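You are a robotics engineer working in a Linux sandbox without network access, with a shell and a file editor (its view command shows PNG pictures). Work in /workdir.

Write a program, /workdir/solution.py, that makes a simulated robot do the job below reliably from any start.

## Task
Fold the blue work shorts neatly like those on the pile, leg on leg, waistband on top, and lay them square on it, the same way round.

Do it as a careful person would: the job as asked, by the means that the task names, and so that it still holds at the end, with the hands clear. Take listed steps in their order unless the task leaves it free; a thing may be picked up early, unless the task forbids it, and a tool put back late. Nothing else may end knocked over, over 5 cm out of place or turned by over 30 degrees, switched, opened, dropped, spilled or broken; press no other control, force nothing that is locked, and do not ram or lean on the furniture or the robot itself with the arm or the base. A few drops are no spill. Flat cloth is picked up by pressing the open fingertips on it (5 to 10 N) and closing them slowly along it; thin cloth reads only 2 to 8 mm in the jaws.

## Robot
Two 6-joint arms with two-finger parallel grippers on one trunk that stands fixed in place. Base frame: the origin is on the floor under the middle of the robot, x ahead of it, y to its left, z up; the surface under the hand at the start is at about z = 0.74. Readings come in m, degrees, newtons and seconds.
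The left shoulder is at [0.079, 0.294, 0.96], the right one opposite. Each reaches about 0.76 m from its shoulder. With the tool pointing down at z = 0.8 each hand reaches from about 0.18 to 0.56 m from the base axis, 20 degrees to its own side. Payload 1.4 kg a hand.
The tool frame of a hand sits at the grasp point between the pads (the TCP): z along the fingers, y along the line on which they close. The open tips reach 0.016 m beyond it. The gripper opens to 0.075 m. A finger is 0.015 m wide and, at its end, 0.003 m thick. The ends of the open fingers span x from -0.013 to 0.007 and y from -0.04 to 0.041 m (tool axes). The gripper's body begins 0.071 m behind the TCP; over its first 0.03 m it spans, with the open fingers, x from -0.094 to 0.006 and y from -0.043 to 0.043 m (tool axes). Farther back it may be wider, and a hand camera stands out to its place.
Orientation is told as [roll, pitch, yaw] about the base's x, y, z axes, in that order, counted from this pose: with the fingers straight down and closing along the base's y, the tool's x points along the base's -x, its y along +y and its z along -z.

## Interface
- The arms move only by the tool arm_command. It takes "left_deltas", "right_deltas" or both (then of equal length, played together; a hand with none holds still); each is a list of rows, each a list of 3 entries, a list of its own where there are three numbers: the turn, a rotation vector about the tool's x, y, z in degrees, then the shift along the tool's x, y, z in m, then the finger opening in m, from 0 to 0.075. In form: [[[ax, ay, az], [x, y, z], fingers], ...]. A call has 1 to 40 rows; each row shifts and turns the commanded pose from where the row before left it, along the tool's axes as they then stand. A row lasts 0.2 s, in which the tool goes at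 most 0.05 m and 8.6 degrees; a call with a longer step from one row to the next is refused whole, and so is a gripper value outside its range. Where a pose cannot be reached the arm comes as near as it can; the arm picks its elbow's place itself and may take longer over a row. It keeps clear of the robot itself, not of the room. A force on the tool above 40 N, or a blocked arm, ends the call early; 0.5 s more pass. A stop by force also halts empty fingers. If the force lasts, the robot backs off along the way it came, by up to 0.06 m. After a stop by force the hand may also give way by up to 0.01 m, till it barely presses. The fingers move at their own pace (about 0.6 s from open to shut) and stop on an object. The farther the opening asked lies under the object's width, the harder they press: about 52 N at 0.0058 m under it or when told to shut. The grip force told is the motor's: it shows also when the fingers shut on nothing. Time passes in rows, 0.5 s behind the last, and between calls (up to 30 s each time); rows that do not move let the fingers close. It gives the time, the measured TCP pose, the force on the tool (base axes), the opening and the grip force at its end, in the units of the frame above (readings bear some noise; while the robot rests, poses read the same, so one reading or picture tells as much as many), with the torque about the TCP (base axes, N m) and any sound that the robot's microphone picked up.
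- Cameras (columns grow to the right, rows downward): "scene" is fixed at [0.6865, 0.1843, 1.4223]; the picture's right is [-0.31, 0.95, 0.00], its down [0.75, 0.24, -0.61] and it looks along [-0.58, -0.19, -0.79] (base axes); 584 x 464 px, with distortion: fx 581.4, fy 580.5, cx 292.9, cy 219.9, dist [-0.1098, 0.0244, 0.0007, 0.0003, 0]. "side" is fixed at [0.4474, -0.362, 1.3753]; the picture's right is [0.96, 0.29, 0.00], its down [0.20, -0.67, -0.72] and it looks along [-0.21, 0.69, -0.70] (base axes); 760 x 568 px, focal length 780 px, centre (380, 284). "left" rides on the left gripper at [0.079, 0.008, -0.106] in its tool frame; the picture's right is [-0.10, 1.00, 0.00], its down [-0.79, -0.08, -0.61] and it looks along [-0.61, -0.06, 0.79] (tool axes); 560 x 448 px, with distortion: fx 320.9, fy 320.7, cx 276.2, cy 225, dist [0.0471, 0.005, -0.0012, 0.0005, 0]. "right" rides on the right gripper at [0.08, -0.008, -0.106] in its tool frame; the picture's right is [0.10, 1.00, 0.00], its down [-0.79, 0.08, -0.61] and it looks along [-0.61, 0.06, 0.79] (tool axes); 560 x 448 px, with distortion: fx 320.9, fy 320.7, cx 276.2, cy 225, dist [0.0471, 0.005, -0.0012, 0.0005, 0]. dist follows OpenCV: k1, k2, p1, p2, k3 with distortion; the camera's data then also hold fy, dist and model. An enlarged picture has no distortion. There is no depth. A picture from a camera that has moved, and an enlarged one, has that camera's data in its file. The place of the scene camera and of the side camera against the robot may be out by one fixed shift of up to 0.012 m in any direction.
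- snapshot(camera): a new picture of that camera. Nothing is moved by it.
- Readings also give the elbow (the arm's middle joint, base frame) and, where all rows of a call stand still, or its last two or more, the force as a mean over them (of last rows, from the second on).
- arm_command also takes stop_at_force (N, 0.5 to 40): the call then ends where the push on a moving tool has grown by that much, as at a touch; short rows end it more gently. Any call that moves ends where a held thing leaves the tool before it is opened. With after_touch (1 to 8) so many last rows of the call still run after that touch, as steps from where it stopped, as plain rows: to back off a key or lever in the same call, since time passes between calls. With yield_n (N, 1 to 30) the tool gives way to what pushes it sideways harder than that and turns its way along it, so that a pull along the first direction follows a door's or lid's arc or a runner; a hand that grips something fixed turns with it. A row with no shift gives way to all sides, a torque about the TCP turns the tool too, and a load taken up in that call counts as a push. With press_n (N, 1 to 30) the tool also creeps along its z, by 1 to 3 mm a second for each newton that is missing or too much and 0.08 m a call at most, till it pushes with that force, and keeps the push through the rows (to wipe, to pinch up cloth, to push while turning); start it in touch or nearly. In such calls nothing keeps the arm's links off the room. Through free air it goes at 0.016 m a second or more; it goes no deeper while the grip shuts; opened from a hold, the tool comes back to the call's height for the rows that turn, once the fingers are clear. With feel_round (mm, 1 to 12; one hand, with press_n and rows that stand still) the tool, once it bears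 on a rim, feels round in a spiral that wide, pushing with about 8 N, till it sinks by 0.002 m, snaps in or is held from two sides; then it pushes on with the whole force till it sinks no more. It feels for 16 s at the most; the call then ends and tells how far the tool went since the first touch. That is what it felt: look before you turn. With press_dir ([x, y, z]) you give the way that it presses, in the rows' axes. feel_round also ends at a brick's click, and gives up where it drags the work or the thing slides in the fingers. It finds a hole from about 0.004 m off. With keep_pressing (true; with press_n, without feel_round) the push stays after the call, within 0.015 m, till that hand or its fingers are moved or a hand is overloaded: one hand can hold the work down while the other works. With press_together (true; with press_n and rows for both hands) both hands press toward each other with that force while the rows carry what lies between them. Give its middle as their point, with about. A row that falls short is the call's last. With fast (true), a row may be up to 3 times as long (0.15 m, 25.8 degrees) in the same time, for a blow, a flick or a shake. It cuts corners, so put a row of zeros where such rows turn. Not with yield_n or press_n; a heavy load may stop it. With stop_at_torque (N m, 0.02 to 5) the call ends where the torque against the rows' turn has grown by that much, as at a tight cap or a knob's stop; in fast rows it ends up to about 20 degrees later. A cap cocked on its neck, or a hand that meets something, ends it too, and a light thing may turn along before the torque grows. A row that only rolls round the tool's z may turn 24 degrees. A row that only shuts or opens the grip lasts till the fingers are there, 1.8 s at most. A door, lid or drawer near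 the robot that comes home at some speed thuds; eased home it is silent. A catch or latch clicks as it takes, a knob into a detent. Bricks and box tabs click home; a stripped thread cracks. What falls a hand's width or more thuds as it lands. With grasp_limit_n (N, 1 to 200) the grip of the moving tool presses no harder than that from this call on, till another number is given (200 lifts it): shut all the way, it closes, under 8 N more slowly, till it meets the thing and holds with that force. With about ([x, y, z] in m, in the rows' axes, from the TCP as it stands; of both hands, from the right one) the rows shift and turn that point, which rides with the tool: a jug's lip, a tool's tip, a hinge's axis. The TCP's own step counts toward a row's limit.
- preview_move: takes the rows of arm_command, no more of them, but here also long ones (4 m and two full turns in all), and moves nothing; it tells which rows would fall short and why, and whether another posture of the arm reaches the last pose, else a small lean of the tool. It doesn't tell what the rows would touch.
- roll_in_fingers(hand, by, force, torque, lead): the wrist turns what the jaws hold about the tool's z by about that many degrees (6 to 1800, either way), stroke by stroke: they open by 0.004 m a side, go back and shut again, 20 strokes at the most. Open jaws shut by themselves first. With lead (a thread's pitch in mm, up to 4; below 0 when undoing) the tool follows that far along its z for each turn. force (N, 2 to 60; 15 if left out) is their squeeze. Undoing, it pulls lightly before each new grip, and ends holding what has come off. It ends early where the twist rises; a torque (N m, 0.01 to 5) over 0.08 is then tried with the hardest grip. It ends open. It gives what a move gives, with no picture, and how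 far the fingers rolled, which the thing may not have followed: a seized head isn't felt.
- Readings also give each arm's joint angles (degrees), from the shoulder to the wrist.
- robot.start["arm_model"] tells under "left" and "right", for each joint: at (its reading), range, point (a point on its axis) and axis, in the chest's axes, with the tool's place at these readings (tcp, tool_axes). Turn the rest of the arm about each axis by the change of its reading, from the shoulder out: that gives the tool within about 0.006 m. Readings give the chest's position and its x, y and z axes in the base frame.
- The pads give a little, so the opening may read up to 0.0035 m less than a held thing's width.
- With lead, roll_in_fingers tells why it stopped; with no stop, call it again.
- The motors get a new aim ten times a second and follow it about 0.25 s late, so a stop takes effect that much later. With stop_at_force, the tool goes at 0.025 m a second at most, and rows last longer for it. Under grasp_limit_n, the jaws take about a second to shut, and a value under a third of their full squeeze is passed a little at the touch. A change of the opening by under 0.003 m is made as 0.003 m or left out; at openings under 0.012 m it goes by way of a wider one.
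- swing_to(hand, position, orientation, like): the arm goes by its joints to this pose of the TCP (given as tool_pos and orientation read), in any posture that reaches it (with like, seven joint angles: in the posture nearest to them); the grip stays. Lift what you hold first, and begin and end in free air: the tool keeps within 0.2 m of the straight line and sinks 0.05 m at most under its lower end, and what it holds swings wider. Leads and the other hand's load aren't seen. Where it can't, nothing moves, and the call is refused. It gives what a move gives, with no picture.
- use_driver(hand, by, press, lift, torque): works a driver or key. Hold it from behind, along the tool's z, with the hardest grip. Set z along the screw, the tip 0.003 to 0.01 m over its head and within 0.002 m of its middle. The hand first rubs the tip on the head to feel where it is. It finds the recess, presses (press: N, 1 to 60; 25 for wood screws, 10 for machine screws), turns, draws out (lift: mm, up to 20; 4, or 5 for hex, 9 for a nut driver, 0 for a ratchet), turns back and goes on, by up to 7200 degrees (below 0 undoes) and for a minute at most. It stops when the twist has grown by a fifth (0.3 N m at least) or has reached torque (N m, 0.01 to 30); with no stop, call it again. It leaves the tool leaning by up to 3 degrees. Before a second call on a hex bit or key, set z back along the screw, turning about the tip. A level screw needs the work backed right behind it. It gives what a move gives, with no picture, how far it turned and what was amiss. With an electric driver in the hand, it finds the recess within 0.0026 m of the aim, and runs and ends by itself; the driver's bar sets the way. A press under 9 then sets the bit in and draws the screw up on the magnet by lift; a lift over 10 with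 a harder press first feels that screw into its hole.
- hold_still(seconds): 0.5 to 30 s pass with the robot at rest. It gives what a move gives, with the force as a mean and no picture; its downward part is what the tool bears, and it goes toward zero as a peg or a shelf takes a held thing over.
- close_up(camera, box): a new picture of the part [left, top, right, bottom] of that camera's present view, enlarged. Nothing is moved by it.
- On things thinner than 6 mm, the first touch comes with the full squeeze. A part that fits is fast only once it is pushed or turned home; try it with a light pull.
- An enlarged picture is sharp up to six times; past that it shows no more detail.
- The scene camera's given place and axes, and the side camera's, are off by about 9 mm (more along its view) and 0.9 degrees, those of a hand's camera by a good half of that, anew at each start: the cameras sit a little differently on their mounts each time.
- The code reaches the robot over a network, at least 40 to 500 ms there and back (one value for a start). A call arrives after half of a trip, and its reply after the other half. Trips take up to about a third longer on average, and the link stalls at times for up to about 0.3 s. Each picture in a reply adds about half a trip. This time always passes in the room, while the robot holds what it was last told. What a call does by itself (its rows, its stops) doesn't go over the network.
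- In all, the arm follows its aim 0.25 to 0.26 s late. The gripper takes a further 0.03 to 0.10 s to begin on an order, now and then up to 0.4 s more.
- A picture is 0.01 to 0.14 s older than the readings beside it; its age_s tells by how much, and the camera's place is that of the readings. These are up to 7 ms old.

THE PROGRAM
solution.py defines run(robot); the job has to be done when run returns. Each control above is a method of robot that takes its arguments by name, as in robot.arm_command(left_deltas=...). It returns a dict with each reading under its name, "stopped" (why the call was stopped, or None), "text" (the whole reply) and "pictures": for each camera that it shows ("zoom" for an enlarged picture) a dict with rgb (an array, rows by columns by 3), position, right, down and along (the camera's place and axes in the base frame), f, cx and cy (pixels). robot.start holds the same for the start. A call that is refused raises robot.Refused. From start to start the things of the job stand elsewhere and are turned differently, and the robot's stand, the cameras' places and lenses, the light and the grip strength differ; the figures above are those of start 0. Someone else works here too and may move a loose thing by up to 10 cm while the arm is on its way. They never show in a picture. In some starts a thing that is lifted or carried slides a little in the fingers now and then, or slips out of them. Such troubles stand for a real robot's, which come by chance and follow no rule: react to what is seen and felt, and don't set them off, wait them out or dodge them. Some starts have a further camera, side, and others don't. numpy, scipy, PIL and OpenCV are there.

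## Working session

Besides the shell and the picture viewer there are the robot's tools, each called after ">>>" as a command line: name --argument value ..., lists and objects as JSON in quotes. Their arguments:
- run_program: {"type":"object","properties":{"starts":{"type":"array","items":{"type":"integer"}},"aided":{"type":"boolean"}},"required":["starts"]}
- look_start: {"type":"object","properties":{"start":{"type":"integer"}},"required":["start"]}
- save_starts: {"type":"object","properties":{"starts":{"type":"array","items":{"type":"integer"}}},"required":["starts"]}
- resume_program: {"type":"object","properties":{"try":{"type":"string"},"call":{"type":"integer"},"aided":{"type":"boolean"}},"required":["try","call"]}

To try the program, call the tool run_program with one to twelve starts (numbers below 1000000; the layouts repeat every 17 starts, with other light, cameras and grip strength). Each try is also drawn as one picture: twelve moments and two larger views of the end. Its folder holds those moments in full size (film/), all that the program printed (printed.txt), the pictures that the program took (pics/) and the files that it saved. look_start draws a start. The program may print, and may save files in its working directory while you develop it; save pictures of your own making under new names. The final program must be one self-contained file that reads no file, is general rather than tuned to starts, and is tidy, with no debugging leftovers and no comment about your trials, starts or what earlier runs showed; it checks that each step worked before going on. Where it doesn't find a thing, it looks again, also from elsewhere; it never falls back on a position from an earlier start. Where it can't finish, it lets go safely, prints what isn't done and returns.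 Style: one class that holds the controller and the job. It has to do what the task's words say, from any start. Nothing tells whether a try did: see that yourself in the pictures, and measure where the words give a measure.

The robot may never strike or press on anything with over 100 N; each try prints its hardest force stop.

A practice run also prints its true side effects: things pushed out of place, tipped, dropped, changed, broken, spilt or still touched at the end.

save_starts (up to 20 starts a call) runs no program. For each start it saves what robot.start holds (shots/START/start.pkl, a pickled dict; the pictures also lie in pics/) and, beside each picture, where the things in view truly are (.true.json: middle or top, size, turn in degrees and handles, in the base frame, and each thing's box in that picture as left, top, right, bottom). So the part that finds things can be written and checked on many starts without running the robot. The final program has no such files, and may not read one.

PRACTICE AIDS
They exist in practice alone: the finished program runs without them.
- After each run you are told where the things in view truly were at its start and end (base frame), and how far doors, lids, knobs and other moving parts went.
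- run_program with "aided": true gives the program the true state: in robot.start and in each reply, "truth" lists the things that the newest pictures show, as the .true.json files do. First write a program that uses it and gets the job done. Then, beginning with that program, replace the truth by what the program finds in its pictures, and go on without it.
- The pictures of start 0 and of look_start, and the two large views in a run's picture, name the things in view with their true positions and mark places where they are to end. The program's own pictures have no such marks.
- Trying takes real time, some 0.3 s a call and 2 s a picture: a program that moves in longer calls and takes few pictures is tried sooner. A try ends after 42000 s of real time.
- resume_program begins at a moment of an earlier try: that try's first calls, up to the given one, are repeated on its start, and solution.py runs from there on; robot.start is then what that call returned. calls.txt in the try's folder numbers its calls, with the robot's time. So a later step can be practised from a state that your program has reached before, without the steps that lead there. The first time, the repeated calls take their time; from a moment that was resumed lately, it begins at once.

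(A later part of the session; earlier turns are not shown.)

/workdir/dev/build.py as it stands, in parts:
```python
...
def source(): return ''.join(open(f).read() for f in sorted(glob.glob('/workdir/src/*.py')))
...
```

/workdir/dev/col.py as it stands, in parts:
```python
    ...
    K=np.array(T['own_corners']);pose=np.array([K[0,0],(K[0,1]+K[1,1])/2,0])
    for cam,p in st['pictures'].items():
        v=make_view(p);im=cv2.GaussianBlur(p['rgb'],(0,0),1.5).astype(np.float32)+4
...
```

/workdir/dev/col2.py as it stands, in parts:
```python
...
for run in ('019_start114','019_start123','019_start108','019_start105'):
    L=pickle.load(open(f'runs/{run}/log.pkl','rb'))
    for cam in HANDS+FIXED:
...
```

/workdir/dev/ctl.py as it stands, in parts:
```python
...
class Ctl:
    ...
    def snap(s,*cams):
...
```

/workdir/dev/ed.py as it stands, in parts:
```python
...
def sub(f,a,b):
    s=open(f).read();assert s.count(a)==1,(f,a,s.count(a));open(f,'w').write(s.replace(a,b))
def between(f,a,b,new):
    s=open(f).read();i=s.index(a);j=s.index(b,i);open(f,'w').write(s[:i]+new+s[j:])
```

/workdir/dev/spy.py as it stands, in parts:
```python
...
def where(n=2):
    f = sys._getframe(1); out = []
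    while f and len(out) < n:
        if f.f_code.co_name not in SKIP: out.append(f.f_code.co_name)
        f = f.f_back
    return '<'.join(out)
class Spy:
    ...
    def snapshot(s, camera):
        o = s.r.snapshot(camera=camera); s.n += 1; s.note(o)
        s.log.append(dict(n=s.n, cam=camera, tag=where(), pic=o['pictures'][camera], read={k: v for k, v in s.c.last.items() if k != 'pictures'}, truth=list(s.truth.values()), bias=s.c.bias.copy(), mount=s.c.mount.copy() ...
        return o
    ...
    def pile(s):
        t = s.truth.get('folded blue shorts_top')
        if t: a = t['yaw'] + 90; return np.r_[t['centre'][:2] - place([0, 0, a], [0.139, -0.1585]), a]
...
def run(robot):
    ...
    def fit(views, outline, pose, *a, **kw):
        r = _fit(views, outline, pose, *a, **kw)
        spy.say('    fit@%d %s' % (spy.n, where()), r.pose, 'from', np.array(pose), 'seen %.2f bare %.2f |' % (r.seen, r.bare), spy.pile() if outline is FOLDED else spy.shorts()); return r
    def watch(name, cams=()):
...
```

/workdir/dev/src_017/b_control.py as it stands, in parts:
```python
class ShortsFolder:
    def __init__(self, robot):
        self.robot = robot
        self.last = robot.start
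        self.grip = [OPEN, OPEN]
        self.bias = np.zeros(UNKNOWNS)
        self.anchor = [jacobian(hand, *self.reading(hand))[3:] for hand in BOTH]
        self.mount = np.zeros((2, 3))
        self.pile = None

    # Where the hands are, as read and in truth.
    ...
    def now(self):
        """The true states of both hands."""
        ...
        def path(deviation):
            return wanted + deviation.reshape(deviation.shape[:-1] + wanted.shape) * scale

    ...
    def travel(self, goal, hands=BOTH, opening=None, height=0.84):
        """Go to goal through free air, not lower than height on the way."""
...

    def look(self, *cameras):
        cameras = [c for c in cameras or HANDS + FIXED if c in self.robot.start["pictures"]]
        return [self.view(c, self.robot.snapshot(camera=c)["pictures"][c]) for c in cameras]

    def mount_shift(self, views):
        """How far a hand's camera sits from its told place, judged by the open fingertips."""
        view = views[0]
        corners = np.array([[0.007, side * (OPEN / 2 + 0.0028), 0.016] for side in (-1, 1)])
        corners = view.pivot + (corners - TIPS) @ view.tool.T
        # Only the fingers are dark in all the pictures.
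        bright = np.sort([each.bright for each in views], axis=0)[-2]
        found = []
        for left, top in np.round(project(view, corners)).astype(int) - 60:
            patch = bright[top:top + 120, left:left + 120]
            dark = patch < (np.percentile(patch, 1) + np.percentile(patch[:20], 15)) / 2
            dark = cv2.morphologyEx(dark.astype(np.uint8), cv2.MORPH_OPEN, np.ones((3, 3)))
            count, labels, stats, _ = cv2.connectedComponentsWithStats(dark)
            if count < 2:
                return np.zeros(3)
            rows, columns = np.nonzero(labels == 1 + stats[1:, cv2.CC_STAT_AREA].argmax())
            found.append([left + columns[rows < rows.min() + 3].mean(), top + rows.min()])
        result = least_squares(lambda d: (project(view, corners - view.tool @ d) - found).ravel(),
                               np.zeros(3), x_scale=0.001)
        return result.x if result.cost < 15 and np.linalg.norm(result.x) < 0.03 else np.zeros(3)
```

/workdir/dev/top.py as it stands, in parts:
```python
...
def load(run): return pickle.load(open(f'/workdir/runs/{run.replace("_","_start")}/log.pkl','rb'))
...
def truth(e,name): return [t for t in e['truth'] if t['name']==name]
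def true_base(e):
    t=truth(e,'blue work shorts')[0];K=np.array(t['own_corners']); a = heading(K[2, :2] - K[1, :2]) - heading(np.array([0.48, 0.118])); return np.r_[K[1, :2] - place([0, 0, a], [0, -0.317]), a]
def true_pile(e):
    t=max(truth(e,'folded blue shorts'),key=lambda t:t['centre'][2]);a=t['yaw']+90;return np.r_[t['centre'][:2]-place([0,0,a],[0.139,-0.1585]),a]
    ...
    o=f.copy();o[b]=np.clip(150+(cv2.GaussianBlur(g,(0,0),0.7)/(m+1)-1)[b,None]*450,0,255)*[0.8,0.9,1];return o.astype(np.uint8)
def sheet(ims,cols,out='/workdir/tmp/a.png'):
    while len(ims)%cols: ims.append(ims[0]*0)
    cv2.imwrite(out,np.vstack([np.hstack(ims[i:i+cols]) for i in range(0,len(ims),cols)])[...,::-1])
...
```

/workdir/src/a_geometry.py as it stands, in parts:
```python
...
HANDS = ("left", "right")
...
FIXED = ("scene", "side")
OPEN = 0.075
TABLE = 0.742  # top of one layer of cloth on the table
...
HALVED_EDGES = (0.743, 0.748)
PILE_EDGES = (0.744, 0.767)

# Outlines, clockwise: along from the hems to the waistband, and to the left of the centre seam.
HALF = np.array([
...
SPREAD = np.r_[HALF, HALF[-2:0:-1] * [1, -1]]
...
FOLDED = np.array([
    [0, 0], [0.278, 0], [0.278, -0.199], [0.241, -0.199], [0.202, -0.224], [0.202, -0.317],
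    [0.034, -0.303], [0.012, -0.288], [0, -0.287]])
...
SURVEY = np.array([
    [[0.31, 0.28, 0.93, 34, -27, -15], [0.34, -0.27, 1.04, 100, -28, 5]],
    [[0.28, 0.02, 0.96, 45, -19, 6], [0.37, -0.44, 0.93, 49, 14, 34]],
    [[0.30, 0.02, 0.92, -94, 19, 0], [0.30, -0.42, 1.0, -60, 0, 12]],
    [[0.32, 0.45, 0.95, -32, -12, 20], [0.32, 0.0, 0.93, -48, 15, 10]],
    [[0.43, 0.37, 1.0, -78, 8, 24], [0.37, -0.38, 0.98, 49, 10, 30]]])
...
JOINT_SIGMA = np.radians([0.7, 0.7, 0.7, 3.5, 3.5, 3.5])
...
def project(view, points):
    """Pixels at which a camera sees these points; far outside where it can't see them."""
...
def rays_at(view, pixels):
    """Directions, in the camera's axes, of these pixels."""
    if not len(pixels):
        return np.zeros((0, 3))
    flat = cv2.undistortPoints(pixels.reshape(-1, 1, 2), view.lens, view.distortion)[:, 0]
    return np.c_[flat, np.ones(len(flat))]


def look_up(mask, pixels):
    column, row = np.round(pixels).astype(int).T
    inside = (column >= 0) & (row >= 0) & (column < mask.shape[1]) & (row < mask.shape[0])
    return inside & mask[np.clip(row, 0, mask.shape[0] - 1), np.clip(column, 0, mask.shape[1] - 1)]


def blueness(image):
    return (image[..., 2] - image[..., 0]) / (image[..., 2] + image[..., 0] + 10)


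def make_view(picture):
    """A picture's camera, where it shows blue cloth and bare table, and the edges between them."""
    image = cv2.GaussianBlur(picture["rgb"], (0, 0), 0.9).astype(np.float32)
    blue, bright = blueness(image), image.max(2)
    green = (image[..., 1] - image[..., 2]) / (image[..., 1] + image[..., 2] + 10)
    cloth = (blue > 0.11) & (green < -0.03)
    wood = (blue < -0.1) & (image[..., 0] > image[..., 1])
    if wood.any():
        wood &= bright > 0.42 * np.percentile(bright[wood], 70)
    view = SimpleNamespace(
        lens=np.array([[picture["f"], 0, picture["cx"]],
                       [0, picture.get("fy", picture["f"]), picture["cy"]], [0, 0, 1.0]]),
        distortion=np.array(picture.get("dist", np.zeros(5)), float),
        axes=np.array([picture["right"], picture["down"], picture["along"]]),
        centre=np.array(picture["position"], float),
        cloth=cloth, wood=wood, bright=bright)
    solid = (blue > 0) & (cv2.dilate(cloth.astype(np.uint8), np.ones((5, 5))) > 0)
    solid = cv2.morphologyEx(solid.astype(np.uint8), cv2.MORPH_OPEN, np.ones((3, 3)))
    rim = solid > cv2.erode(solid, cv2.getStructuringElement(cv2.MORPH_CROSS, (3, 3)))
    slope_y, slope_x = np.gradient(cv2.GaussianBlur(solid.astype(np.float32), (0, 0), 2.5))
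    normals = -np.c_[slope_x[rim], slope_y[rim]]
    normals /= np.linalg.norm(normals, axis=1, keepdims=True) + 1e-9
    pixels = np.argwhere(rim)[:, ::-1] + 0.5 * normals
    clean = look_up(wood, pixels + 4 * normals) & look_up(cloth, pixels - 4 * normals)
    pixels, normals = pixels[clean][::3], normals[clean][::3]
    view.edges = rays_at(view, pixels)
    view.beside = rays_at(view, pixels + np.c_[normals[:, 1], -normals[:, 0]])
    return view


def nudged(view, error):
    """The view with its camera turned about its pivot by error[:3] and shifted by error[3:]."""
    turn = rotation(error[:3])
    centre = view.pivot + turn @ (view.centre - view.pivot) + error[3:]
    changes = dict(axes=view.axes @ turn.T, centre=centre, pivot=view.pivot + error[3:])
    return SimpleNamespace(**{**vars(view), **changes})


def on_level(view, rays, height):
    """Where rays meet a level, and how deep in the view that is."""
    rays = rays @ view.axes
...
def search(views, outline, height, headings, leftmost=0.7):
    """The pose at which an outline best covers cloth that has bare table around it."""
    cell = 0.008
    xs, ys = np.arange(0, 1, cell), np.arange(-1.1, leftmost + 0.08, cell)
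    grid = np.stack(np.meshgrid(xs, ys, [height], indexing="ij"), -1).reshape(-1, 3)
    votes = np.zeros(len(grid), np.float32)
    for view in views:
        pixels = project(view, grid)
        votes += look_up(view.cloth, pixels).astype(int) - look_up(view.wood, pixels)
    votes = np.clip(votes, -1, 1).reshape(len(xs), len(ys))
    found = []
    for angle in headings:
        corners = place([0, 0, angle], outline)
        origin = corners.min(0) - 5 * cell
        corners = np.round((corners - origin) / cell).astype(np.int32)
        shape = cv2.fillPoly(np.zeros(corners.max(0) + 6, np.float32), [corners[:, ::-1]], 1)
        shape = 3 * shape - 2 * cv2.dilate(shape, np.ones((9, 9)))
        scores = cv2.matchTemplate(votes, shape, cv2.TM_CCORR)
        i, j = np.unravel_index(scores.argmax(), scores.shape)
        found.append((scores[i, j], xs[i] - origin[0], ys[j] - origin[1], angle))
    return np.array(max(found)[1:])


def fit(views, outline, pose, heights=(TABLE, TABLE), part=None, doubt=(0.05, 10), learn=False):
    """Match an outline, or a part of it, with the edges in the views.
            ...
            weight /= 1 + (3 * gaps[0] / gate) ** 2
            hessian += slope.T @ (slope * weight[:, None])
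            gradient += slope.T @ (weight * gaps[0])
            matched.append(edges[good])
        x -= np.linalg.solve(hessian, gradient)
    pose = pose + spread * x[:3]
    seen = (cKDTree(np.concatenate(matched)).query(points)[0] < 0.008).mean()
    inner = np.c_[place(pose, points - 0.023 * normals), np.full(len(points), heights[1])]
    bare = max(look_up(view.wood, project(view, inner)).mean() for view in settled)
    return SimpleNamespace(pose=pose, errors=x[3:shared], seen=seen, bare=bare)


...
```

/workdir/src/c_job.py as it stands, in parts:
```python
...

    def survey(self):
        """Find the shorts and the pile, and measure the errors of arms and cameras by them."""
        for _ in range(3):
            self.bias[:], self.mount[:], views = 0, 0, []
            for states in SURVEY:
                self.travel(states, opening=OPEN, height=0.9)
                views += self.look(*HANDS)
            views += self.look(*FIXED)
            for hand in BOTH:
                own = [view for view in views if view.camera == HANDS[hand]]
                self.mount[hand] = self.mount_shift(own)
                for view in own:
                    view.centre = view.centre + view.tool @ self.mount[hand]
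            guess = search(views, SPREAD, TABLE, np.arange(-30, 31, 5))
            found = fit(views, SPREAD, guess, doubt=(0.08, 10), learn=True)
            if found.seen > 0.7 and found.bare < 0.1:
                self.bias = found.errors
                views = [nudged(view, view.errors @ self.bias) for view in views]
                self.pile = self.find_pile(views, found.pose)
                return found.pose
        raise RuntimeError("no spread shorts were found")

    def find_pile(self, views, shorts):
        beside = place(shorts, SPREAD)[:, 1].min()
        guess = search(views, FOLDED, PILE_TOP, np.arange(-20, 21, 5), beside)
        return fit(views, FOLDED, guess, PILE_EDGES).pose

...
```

```bash
cd /workdir; cp -r src dev/src_019; cat dev/ed.py; cat > dev/e20.py <<'E'
import sys;sys.path.insert(0,'dev');from ed import *
between(G,'def blueness(image):','def nudged(view, error):','''def make_view(picture):
    """A picture with its camera."""
    return SimpleNamespace(
        image=cv2.GaussianBlur(picture["rgb"].astype(np.float32), (0, 0), 0.9),
        lens=np.array([[picture["f"], 0, picture["cx"]],
                       [0, picture.get("fy", picture["f"]), picture["cy"]], [0, 0, 1.0]]),
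        distortion=np.array(picture.get("dist", np.zeros(5)), float),
        axes=np.array([picture["right"], picture["down"], picture["along"]]),
        centre=np.array(picture["position"], float))


def white_balance(views):
    """Gains that take out a camera's colour cast, judged by the blue cloth in its views."""
    tints = []
    for view in views:
        colours = view.image[::2, ::2].reshape(-1, 3)
        colours = np.log(colours[np.abs(colours.max(1) - 143) < 107] + 4)
        order = np.argsort(colours[:, 0] - colours[:, 2])
        if len(order) > 5000:
            bluest = colours[order[len(order) // 25:len(order) // 7]]
            tints.append(np.median(bluest - bluest.mean(1, keepdims=True), axis=0))
    tints.sort(key=lambda tint: tint[2] - tint[0])
    return np.exp(CLOTH_TINT - tints[-2]) if len(tints) > 1 else np.ones(3)


def read_view(view, gains):
    """Add to a view where it shows blue cloth and bare table, and the edges between them."""
    red, green, blue = np.moveaxis(view.image * gains, 2, 0)
    glare = view.image[..., 0] > 248
    blueness = np.where(glare, -0.2, (blue - red) / (blue + red + 10))
    view.cloth = (blueness > 0.085) & (green < 0.93 * blue)
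    view.wood = (blueness < -0.1) & (red > green) & ~glare
    if view.wood.any():
        view.wood &= red > 0.42 * np.percentile(red[view.wood], 70)
    view.wood |= glare & (view.image[..., 2] < 200)
    solid = (blueness > 0) & (cv2.dilate(view.cloth.astype(np.uint8), np.ones((5, 5))) > 0)
    solid = cv2.morphologyEx(solid.astype(np.uint8), cv2.MORPH_OPEN, np.ones((3, 3)))
    rim = solid > cv2.erode(solid, cv2.getStructuringElement(cv2.MORPH_CROSS, (3, 3)))
    slope_y, slope_x = np.gradient(cv2.GaussianBlur(solid.astype(np.float32), (0, 0), 2.5))
    normals = -np.c_[slope_x[rim], slope_y[rim]]
    normals /= np.linalg.norm(normals, axis=1, keepdims=True) + 1e-9
    pixels = np.argwhere(rim)[:, ::-1] + 0.5 * normals
    clean = look_up(view.wood | glare, pixels + 4 * normals)
    clean &= look_up(view.cloth, pixels - 4 * normals)
    pixels, normals = pixels[clean][::3], normals[clean][::3]
    view.edges = rays_at(view, pixels)
    view.beside = rays_at(view, pixels + np.c_[normals[:, 1], -normals[:, 0]])
    return view


def votes_at(views, points):
    """1 where the views show these points on cloth, -1 on bare table, 0 where they can't tell."""
    votes = np.zeros(len(points), np.float32)
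    for view in views:
        pixels = project(view, points)
        votes += look_up(view.cloth, pixels).astype(int) - look_up(view.wood, pixels)
    return np.sign(votes)


''')
between(G,'    votes = np.zeros(len(grid), np.float32)','    found = []','    votes = votes_at(views, grid).reshape(len(xs), len(ys))\n')
sub(G,'''    bare = max(look_up(view.wood, project(view, inner)).mean() for view in settled)
''','''    bare = (votes_at(settled, inner) < 0).mean()
''')
sub(G,'PILE_EDGES = (0.744, 0.767)\n','PILE_EDGES = (0.744, 0.767)\nCLOTH_TINT = np.array([-0.217, -0.037, 0.253])  # its log red, green and blue in white light\n')
sub(C,'''        self.pile = None
''','''        self.cameras = [camera for camera in HANDS + FIXED if camera in robot.start["pictures"]]
        self.gains = {}
        self.pile = None
        self.rest = self.now()  # where the hands can put down what they hold
''')
between(C,'    def look(self, *cameras):','    def mount_shift','''    def snap(self, cameras):
        return [self.view(c, self.robot.snapshot(camera=c)["pictures"][c]) for c in cameras]

    def look(self, *cameras):
        return [read_view(view, self.gains[view.camera])
                for view in self.snap(cameras or self.cameras)]

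''')
sub(C,'[each.bright for each in views]','[each.image.max(2) for each in views]')
between(J,'            self.bias[:], self.mount[:], views = 0, 0, []','            guess = search(views, SPREAD','''            self.bias[:], self.mount[:], shots, views = 0, 0, [], []
            for states in SURVEY:
                self.travel(states, opening=OPEN, height=0.9)
                shots.append(self.snap(self.cameras))
            for camera, own in zip(self.cameras, zip(*shots)):
                views += self.study(camera, own)
''')
sub(J,'    def survey(self):','''    def study(self, camera, views):
        """Learn a camera's colours and mount from its views; gives those worth keeping."""
        self.gains[camera] = white_balance(views)
        views = [read_view(view, self.gains[camera]) for view in views]
        if camera in FIXED:
            return [max(views, key=lambda view: view.cloth.sum())]
        hand = HANDS.index(camera)
        self.mount[hand] = self.mount_shift(views)
        for view in views:
            view.centre = view.centre + view.tool @ self.mount[hand]
        return views

    def survey(self):''')
E
python3 dev/e20.py; cat > dev/masks.py <<'E'
import sys,pickle;sys.path.insert(0,'dev');from build import *
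exec(source())
def gains(L,cam): return white_balance([make_view(e['pic']) for e in L if e['cam']==cam][:5])
def pair(p,g,label):
    v=read_view(make_view(p),g);im=p['rgb'].copy()
    m=np.clip(im*g/3,0,255).astype(np.uint8);m[v.cloth]=(40,80,255);m[v.wood]=(230,160,40)
    if len(v.edges):
        for q in project(v,v.centre+v.edges@v.axes): cv2.circle(m,tuple(int(x) for x in q),3,(0,255,0),-1)
    t=np.hstack([cv2.resize(x,(260,208),interpolation=cv2.INTER_AREA) for x in (im,m)]);cv2.putText(t,label,(3,14),0,.45,(255,0,255),1);return t
out=[]
for a in sys.argv[1:]:
    run,ns=a.split(':')
    if run.isdigit():
        st=pickle.load(open(f'shots/{run}/start.pkl','rb'))
        for c in ns.split(','): p=st['pictures'][c];out.append(pair(p,white_balance([make_view(p)]*2),f'{run} {c}'))
        continue
    L=pickle.load(open(f'runs/{run}/log.pkl','rb'))
    for n in ns.split(','):
        e=[e for e in L if e['n']==int(n)][0];out.append(pair(e['pic'],gains(L,e['cam']),f"{run} {n} {e['cam']}"))
while len(out)%3: out.append(out[0]*0)
cv2.imwrite('tmp/a.png',np.vstack([np.hstack(out[i:i+3]) for i in range(0,len(out),3)])[...,::-1])
E
OMP_NUM_THREADS=1 python3 dev/masks.py 019_start114:29,30,31,32 019_start106:2,3,11,12,14,15 254:left 237:scene 210:left 224:left,scene 208:scene 216:side 239:right
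```

```text
G,C,J='/workdir/src/a_geometry.py','/workdir/src/b_control.py','/workdir/src/c_job.py'
def sub(f,a,b):
    s=open(f).read();assert s.count(a)==1,(f,a,s.count(a));open(f,'w').write(s.replace(a,b))
def between(f,a,b,new):
    s=open(f).read();i=s.index(a);j=s.index(b,i);open(f,'w').write(s[:i]+new+s[j:])
```

View /workdir/tmp/a.png

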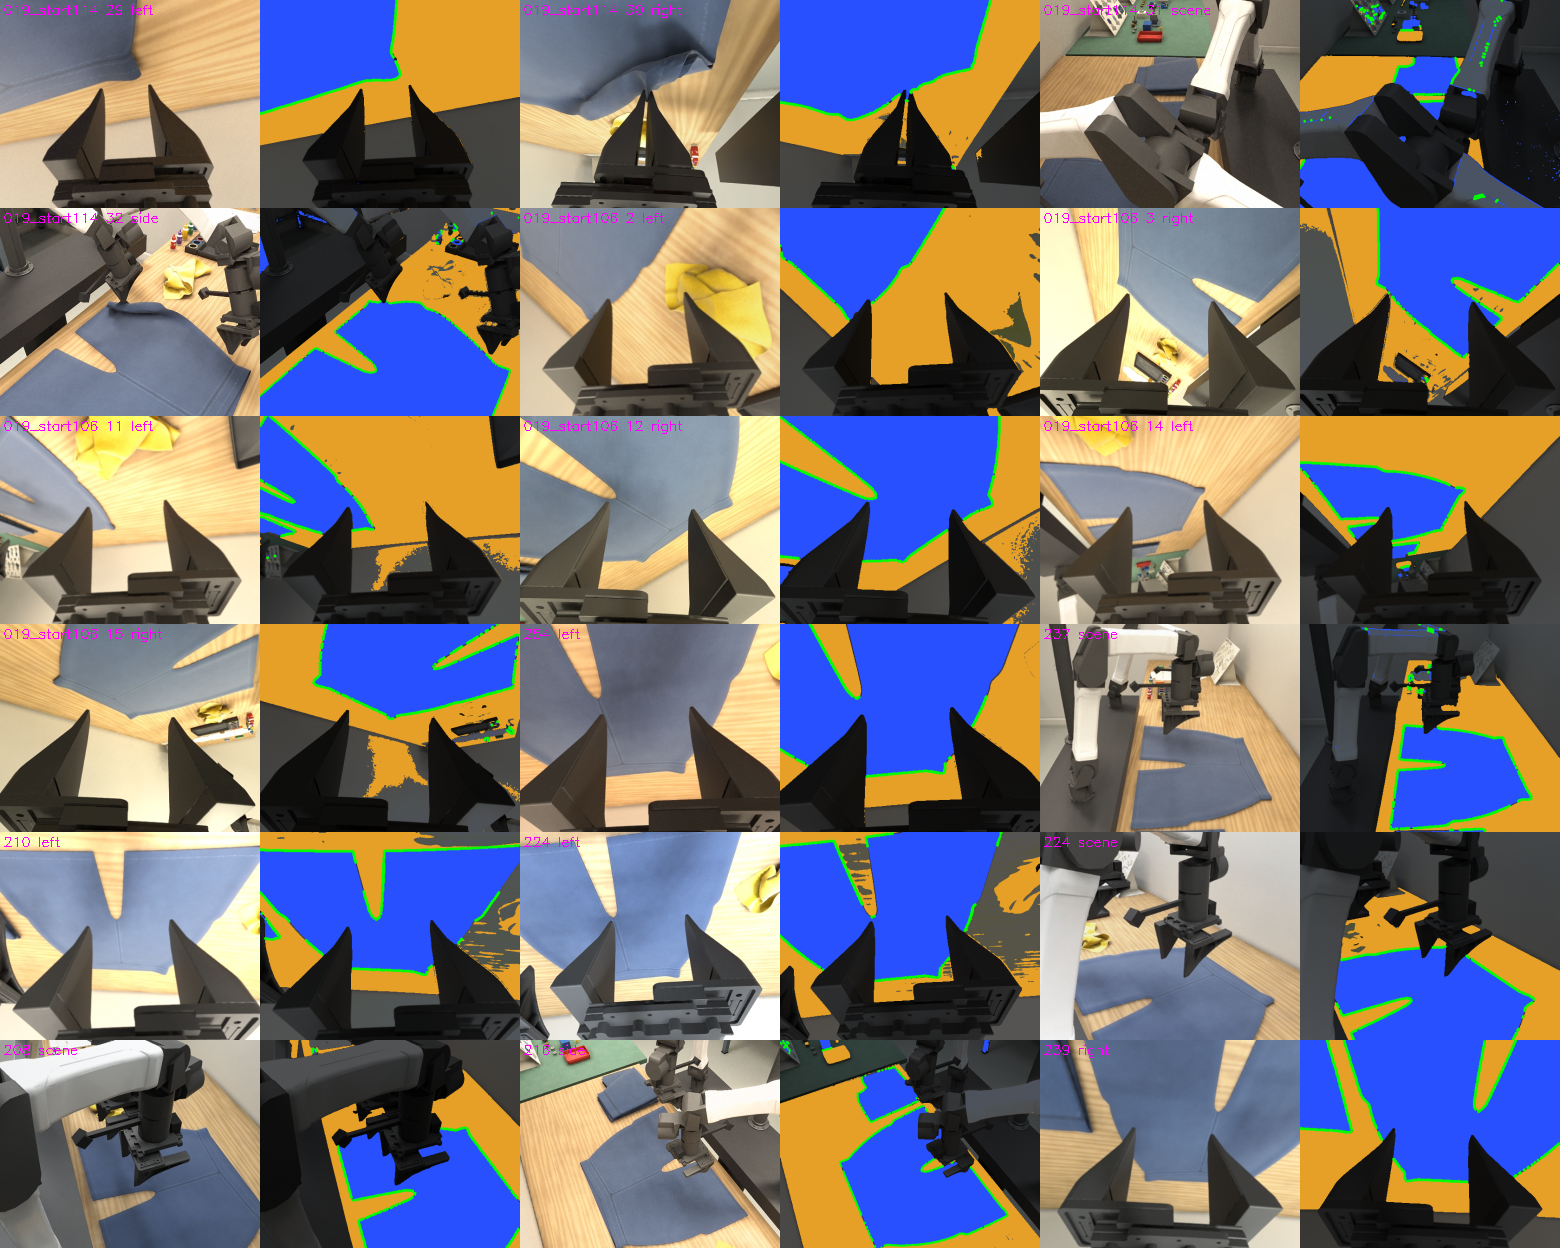

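```bash
cd /workdir; cat > dev/e21.py <<'E'
import sys;sys.path.insert(0,'dev');from ed import *
sub(G,'glare = view.image[..., 0] > 248','glare = view.image[..., 0] > 230')
sub(G,'view.wood |= glare & (view.image[..., 2] < 200)','view.wood |= glare & (blue < 0.85 * red)')
sub(G,'''    clean = look_up(view.wood | glare, pixels + 4 * normals)
    clean &= look_up(view.cloth, pixels - 4 * normals)
''','''    clean = np.any([look_up(view.wood | glare, pixels + far * normals) for far in (4, 7)], axis=0)
    clean &= look_up(view.cloth, pixels - 5 * normals)
''')
E
python3 dev/e21.py; cat > dev/resurvey.py <<'E'
import sys,glob;sys.path.insert(0,'dev');from top import *
np.set_printoptions(precision=1,suppress=True,linewidth=200)
out=[]
for d in sys.argv[1:]:
    run=d.split('/')[1].replace('_start','_');L=load(run);S=[e for e in L if 'survey' in e['tag']];S=S[:12] if S[2]['cam']=='left' else S[:20]
    c=ctl(run,S[0]);c.bias=c.bias*0;c.mount=c.mount*0;views=[];old=L[len(S)+1]
    for cam in c.cameras:
        own=[]
        for e in [e for e in L if e['cam']==cam][:5]: c.last=e['read'];own.append(c.view(cam,e['pic']))
        v=c.study(cam,own)
        views+=v if cam in HANDS or len(S)>12 else [own[0]]
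    g=search(views,SPREAD,TABLE,np.arange(-30,31,5));f=fit(views,SPREAD,g,doubt=(0.08,10),learn=True)
    views=[nudged(v,v.errors@f.errors) for v in views];p=c.find_pile(views,f.pose);pf=fit(views,FOLDED,p,PILE_EDGES)
    tp=true_pile([e for e in L if len(truth(e,'folded blue shorts'))==2][0]);k=[1000,1000,1]
    db=np.degrees((f.errors-old['bias'])[:24].reshape(2,12)[:,:6]*JOINT_SIGMA)
    print(run,'seen %.2f bare %.2f'%(f.seen,f.bare),(f.pose-true_base(S[-1]))*k,'pile %.2f %.2f'%(pf.seen,pf.bare),(p-tp)*k,'dbias %.1f'%np.abs(db).max(),flush=True)
    out.append(np.r_[(f.pose-true_base(S[-1]))*k,(p-tp)*k])
print(np.mean(out,0),np.std(out,0))
E
export OMP_NUM_THREADS=1; (python3 dev/resurvey.py runs/019_start* > tmp/r1.txt 2>&1 &); python3 dev/resurvey.py runs/017_start* > tmp/r2.txt 2>&1; sleep 8; cat tmp/r1.txt tmp/r2.txt
```

```text
019_103 seen 1.00 bare 0.00 [-3.1 -3.9  0.3] pile 0.89 0.02 [ 0.  -4.4 -0.1] dbias 0.1
019_104 seen 1.00 bare 0.00 [-0.5 -0.1  0.1] pile 0.91 0.02 [-3.1  2.2 -0.8] dbias 0.3
019_105 seen 1.00 bare 0.00 [-3.4 -6.3  0.1] pile 0.79 0.02 [-7.2 -5.8 -0.4] dbias 0.4
019_106 seen 0.98 bare 0.00 [-1.7  2.3 -0.1] pile 0.85 0.01 [-5.9 -1.5  0.3] dbias 1.8
019_108 seen 1.00 bare 0.00 [-3.  -1.  -0.2] pile 0.97 0.00 [-2.9  0.9 -0.9] dbias 0.2
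019_109 seen 1.00 bare 0.00 [-3.9 -2.1 -0.2] pile 0.98 0.00 [-6.3 -3.6 -0.1] dbias 0.4
019_113 seen 1.00 bare 0.00 [-1.  -2.4  0.2] pile 0.88 0.03 [-3.7 -1.7 -0.1] dbias 1.0
019_114 seen 0.95 bare 0.00 [-1.5 -9.4 -0.2] pile 0.76 0.01 [ -8.2 -11.9  -0.5] dbias 0.6
019_115 seen 1.00 bare 0.00 [-0.9 -1.8  0.2] pile 0.88 0.02 [ 0.5 -3.9 -0.2] dbias 0.3
019_123 seen 1.00 bare 0.00 [-4.   2.3 -0.7] pile 0.85 0.01 [-11.4  -3.8   0.2] dbias 0.3
019_132 seen 1.00 bare 0.00 [-1.1 -0.8 -0.1] pile 0.90 0.03 [ 0.4 -3.  -0.5] dbias 0.1
019_140 seen 1.00 bare 0.00 [-0.9  1.6 -0.5] pile 0.87 0.01 [-4.5 -2.2 -0.4] dbias 0.1
[-2.1 -1.8 -0.1 -4.4 -3.2 -0.3] [1.2 3.3 0.3 3.5 3.4 0.3]
017_0 seen 1.00 bare 0.00 [-2.8  1.  -0.3] pile 0.97 0.01 [-4.5  0.  -0.6] dbias 0.8
017_1 seen 0.99 bare 0.00 [-4.  -5.8 -0.1] pile 0.88 0.01 [-6.  -7.8 -0.2] dbias 1.0
017_11 seen 1.00 bare 0.00 [-2.9  1.1  0.2] pile 0.83 0.03 [-6.8  3.7 -0.2] dbias 0.1
017_12 seen 1.00 bare 0.00 [-2.7 -8.2 -0.3] pile 0.93 0.01 [-6.5 -7.2 -1. ] dbias 0.7
017_13 seen 1.00 bare 0.00 [-2.7 -0.6 -0.2] pile 0.85 0.03 [-1.1 -0.2 -1. ] dbias 1.0
017_16 seen 1.00 bare 0.00 [-3.7  2.5 -0.1] pile 0.86 0.03 [-8.4  1.5 -0.3] dbias 0.1
017_2 seen 1.00 bare 0.00 [-2.2 -0.3  0.1] pile 0.87 0.01 [-4.9  1.8 -0.6] dbias 0.2
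017_4 seen 1.00 bare 0.00 [-1.5  3.4 -0.4] pile 0.87 0.01 [-3.8  1.  -0.4] dbias 0.1
017_5 seen 1.00 bare 0.00 [ 0.1 -2.7 -0.1] pile 0.97 0.01 [-1.1 -2.  -1.2] dbias 0.5
017_6 seen 0.99 bare 0.00 [-0.3  1.6  0.1] pile 0.97 0.00 [-0.   2.6 -0.4] dbias 0.8
017_8 seen 1.00 bare 0.00 [-0.7 -2.8  0.1] pile 0.97 0.01 [-0.7 -3.6  0.3] dbias 0.4
017_9 seen 1.00 bare 0.00 [-2.4 -1.6  0.5] pile 0.96 0.00 [ 1.2 -1.5  0.1] dbias 0.7
[-2.1 -1.  -0.  -3.6 -1.  -0.5] [1.2 3.3 0.3 3.  3.5 0.4]
```

```bash
cd /workdir; grep -A12 "before slide" runs/019_start109/log.txt | cut -c1-260; echo; cat runs/019_start*/log.txt runs/017_start*/log.txt | grep -E "w0\.[0-9]{4} [a-zA-Z]|^    !|tight" | sed -E 's/^#[0-9]+ ([^ ]+) .*w0\.[0-9]{4} /\1 : /; s/[-0-9.]+/N/g' | cut -c1-150 | sort | uniq -c | sort -rn | head -30
```

```text
    before slide hems [ 177 -319] [ 199 -332] waist [ 294 -207] [ 273 -186] neck [284 -11] box [ 24 -13] [  21 -286] [ 199 -332] [284 -11] top 0.804 [0.772, 0.763, 0.771, 0.803]
#140 run<<module> t=221 w=4555 | r [ 0.495 -0.396  0.815] [-46.   0.  -0.] F[ 1. -0.  1.] w0.0395 
#141 touch<run t=222 w=4558 | r [ 0.494 -0.398  0.793] [-45.   0.  -0.] F[-0.  0.  1.] w0.0395 
#142 touch<run t=223 w=4567 | r [ 0.492 -0.397  0.787] [-45.  -0.  -0.] F[-5.  1. -1.] w0.0395 
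#143 touch<run t=224 w=4583 | r [ 0.493 -0.398  0.786] [-45.  -0.  -0.] F[ 2. -1.  2.] w0.0395 
#144 run<<module> t=226 w=4603 | r [ 0.522 -0.435  0.786] [-45.  -1.  -1.] F[ 5. -1. -1.] w0.0395 
    ! right hand out of reach, approached as far as the arm can: row 5 (row 5: the arm can't take that pose from this posture; short by 0.008 m and 0.0 degrees)
#145 run<<module> t=227 w=4614 | r [ 0.525 -0.437  0.787] [-45.  -0.  -0.] F[ 2.  0. -1.] w0.0395 
    ! right hand out of reach, approached as far as the arm can: row 1 (row 1: the arm can't take that pose from this posture; short by 0.013 m and 1.0 degrees)
#146 run<<module> t=228 w=4625 | r [ 0.527 -0.439  0.789] [-45.   0.   0.] F[-4.  2.  2.] w0.0395 
    ! right hand out of reach, approached as far as the arm can: row 1 (row 1: joint 4 at its end (1 is at the shoulder); short by 0.009 m and 0.0 degrees)
#147 run<<module> t=228 w=4636 | r [ 0.527 -0.439  0.789] [-45.   0.   0.] F[-3.  1.  1.] w0.0395 
    ! right hand out of reach, approached as far as the arm can: row 1 (row 1: joint 4 at its end (1 is at the shoulder); short by 0.008 m and 1.0 degrees)

      7 gather<take_across : stopped in row N (right hand): the held thing left the tool; the commanded pose is now the measured one
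      5     ! right hand out of reach, approached as far as the arm can: row N (row N: the arm would meet the robot's body; short by N m and N degrees)
      4 gather<take_across : stopped in row N (left hand): the held thing left the tool; the commanded pose is now the measured one
      2     ! right hand out of reach, approached as far as the arm can: row N (row N: the arm can't take that pose from this posture; short by N m and N degr
      2     ! right hand out of reach, approached as far as the arm can: row N (row N: joint N at its end (N is at the shoulder); short by N m and N degrees)
      1     tight survey<run<run [N, N] N
      1     ! left hand out of reach, approached as far as the arm can: row N (row N: the arm can't take that pose from this posture; short by N m and N degre
```

```bash
cd /workdir; for s in 123 104 109 108; do echo == $s; grep -E "gather<take |fold_leg_on_leg<run|find_base" runs/019_start$s/log.txt | tail -7 | cut -c1-230 | sed -E 's/t=[0-9]+ w=[0-9]+//; s/F\[[^]]*\]//g; s/from.*true base/true/'; done; ls dev/*.sh dev/fake* 2>/dev/null; cat dev/dry.sh
```

```text
== 123
#36 gather<take  | l [0.629 0.068 0.742] [-20.   0.  31.]  w0.0030 
#37 fold_leg_on_leg<run  | l [0.549 0.269 0.838] [-21.  -4.  35.]  w0.0030 | r [0.188 0.195 0.925] [70. -0. 34.]  w0.0045 
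    fit@41 find_base<fold_leg_on_leg [ 0.201 -0.024 21.481] true [ 0.206 -0.023 21.551] corners [0.053 0.209] [0.459 0.147] neck [0.479 0.   ] top 0.929
#42 fold_leg_on_leg<run  | l [0.626 0.067 0.853] [-6.  6. 44.]  w0.0030 | r [ 0.299 -0.106  0.924] [42. 17. 15.]  w0.0045 
    fit@46 find_base<fold_leg_on_leg [ 0.202 -0.023 21.39 ] true [ 0.206 -0.023 21.551] corners [ 0.048 -0.104] [ 0.451 -0.063] neck [ 0.48 -0.  ] top 0.940
#47 fold_leg_on_leg<run  | l [ 0.664 -0.014  0.758] [-5. -5. 49.]  w0.0030 | r [ 0.35  -0.246  0.759] [22. 31.  1.]  w0.0045 
#48 fold_leg_on_leg<run  | l [ 0.668 -0.01   0.76 ] [-5. -5. 50.]  w0.0498 | r [ 0.344 -0.248  0.759] [21. 30. -0.]  w0.0501 
== 104
#36 gather<take  | l [0.628 0.17  0.744] [-20.   1.  27.]  w0.0057 
#37 fold_leg_on_leg<run  | l [0.565 0.274 0.836] [-22.  -5.  35.]  w0.0030 | r [0.209 0.232 0.925] [78. -4. 45.]  w0.0032 
    fit@41 find_base<fold_leg_on_leg [ 0.194  0.02  15.387] true [ 0.195  0.02  15.3  ] corners [0.05  0.215] [0.456 0.155] neck [0.478 0.   ] top 0.922
#42 fold_leg_on_leg<run  | l [0.627 0.069 0.85 ] [-8.  9. 42.]  w0.0030 | r [ 0.297 -0.073  0.929] [42. 16. 20.]  w0.0032 
    fit@46 find_base<fold_leg_on_leg [ 0.195  0.019 15.263] true [ 0.195  0.019 15.401] corners [ 0.059 -0.097] [ 0.458 -0.057] neck [ 0.48  -0.001] top 0.943
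#47 fold_leg_on_leg<run  | l [ 0.654 -0.023  0.761] [-10.   5.  49.]  w0.0030 | r [ 0.332 -0.219  0.76 ] [16. 31.  4.]  w0.0032 
#48 fold_leg_on_leg<run  | l [ 0.653 -0.024  0.76 ] [-11.   5.  48.]  w0.0500 | r [ 0.324 -0.222  0.761] [15. 31.  1.]  w0.0497 
== 109
#47 gather<take  | l [0.634 0.256 0.742] [-20.   1.  34.]  w0.0047 
#48 fold_leg_on_leg<run  | l [0.59  0.28  0.834] [-20.  -2.  44.]  w0.0044 | r [0.25  0.273 0.912] [84.  3. 57.]  w0.0039 
    fit@52 find_base<fold_leg_on_leg [0.181 0.082 6.153] true [0.186 0.084 6.053] corners [0.058 0.186] [0.445 0.161] neck [ 0.477 -0.002] top 0.918
#53 fold_leg_on_leg<run  | l [0.623 0.06  0.855] [-11.  13.  44.]  w0.0044 | r [ 0.272 -0.017  0.918] [39. 17. 24.]  w0.0039 
    fit@57 find_base<fold_leg_on_leg [0.181 0.082 6.213] true [0.185 0.084 5.905] corners [ 0.051 -0.094] [ 0.451 -0.059] neck [ 0.48  -0.002] top 0.930
#58 fold_leg_on_leg<run  | l [ 0.632 -0.026  0.758] [-12.  16.  48.]  w0.0044 | r [ 0.285 -0.16   0.759] [ 7. 30.  3.]  w0.0039 
#59 fold_leg_on_leg<run  | l [ 0.632 -0.026  0.759] [-12.  16.  48.]  w0.0499 | r [ 0.281 -0.16   0.759] [ 7. 31.  2.]  w0.0499 
== 108
#67 gather<take  | l [0.666 0.286 0.746] [-11.   0.  37.]  w0.0044 
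#68 fold_leg_on_leg<run  | l [0.575 0.345 0.834] [-13.  -5.  40.]  w0.0042 | r [0.219 0.27  0.923] [100.  -2.  58.]  w0.0042 
    fit@72 find_base<fold_leg_on_leg [ 0.221  0.059 20.116] true [ 0.227  0.063 19.424] corners [0.052 0.206] [0.468 0.163] neck [ 0.475 -0.001] top 0.926
#73 fold_leg_on_leg<run  | l [0.65  0.14  0.852] [-3. 10. 48.]  w0.0044 | r [ 0.324 -0.022  0.929] [54. 16. 26.]  w0.0042 
    fit@77 find_base<fold_leg_on_leg [ 0.221  0.066 19.455] true [ 0.228  0.068 19.001] corners [ 0.054 -0.104] [ 0.467 -0.052] neck [ 0.476 -0.002] top 0.943
#78 fold_leg_on_leg<run  | l [0.679 0.059 0.763] [-16.   6.  51.]  w0.0044 | r [ 0.374 -0.162  0.761] [22. 31.  4.]  w0.0042 
#79 fold_leg_on_leg<run  | l [0.685 0.065 0.767] [-16.   7.  52.]  w0.0504 | r [ 0.36  -0.167  0.761] [19. 31.  0.]  w0.0498 
dev/dry.sh
dev/fake.py
dev/fake2.py
dev/fake3.py
cd /workdir; (OMP_NUM_THREADS=1 python3 dev/fake3.py 0 2 4 6 8 10 12 14 16 > tmp/o1 2>&1 & OMP_NUM_THREADS=1 python3 dev/fake3.py 1 3 5 7 9 11 13 15 > tmp/o2 2>&1; wait; cat tmp/o1 tmp/o2 | grep -v "None$" | sed 's/tip err.*//' | cut -c1-150 | tr '\n' ' ' | sed 's/ \([0-9]* cpu\)/\n\1/g;s/  */ /g'; echo)
```

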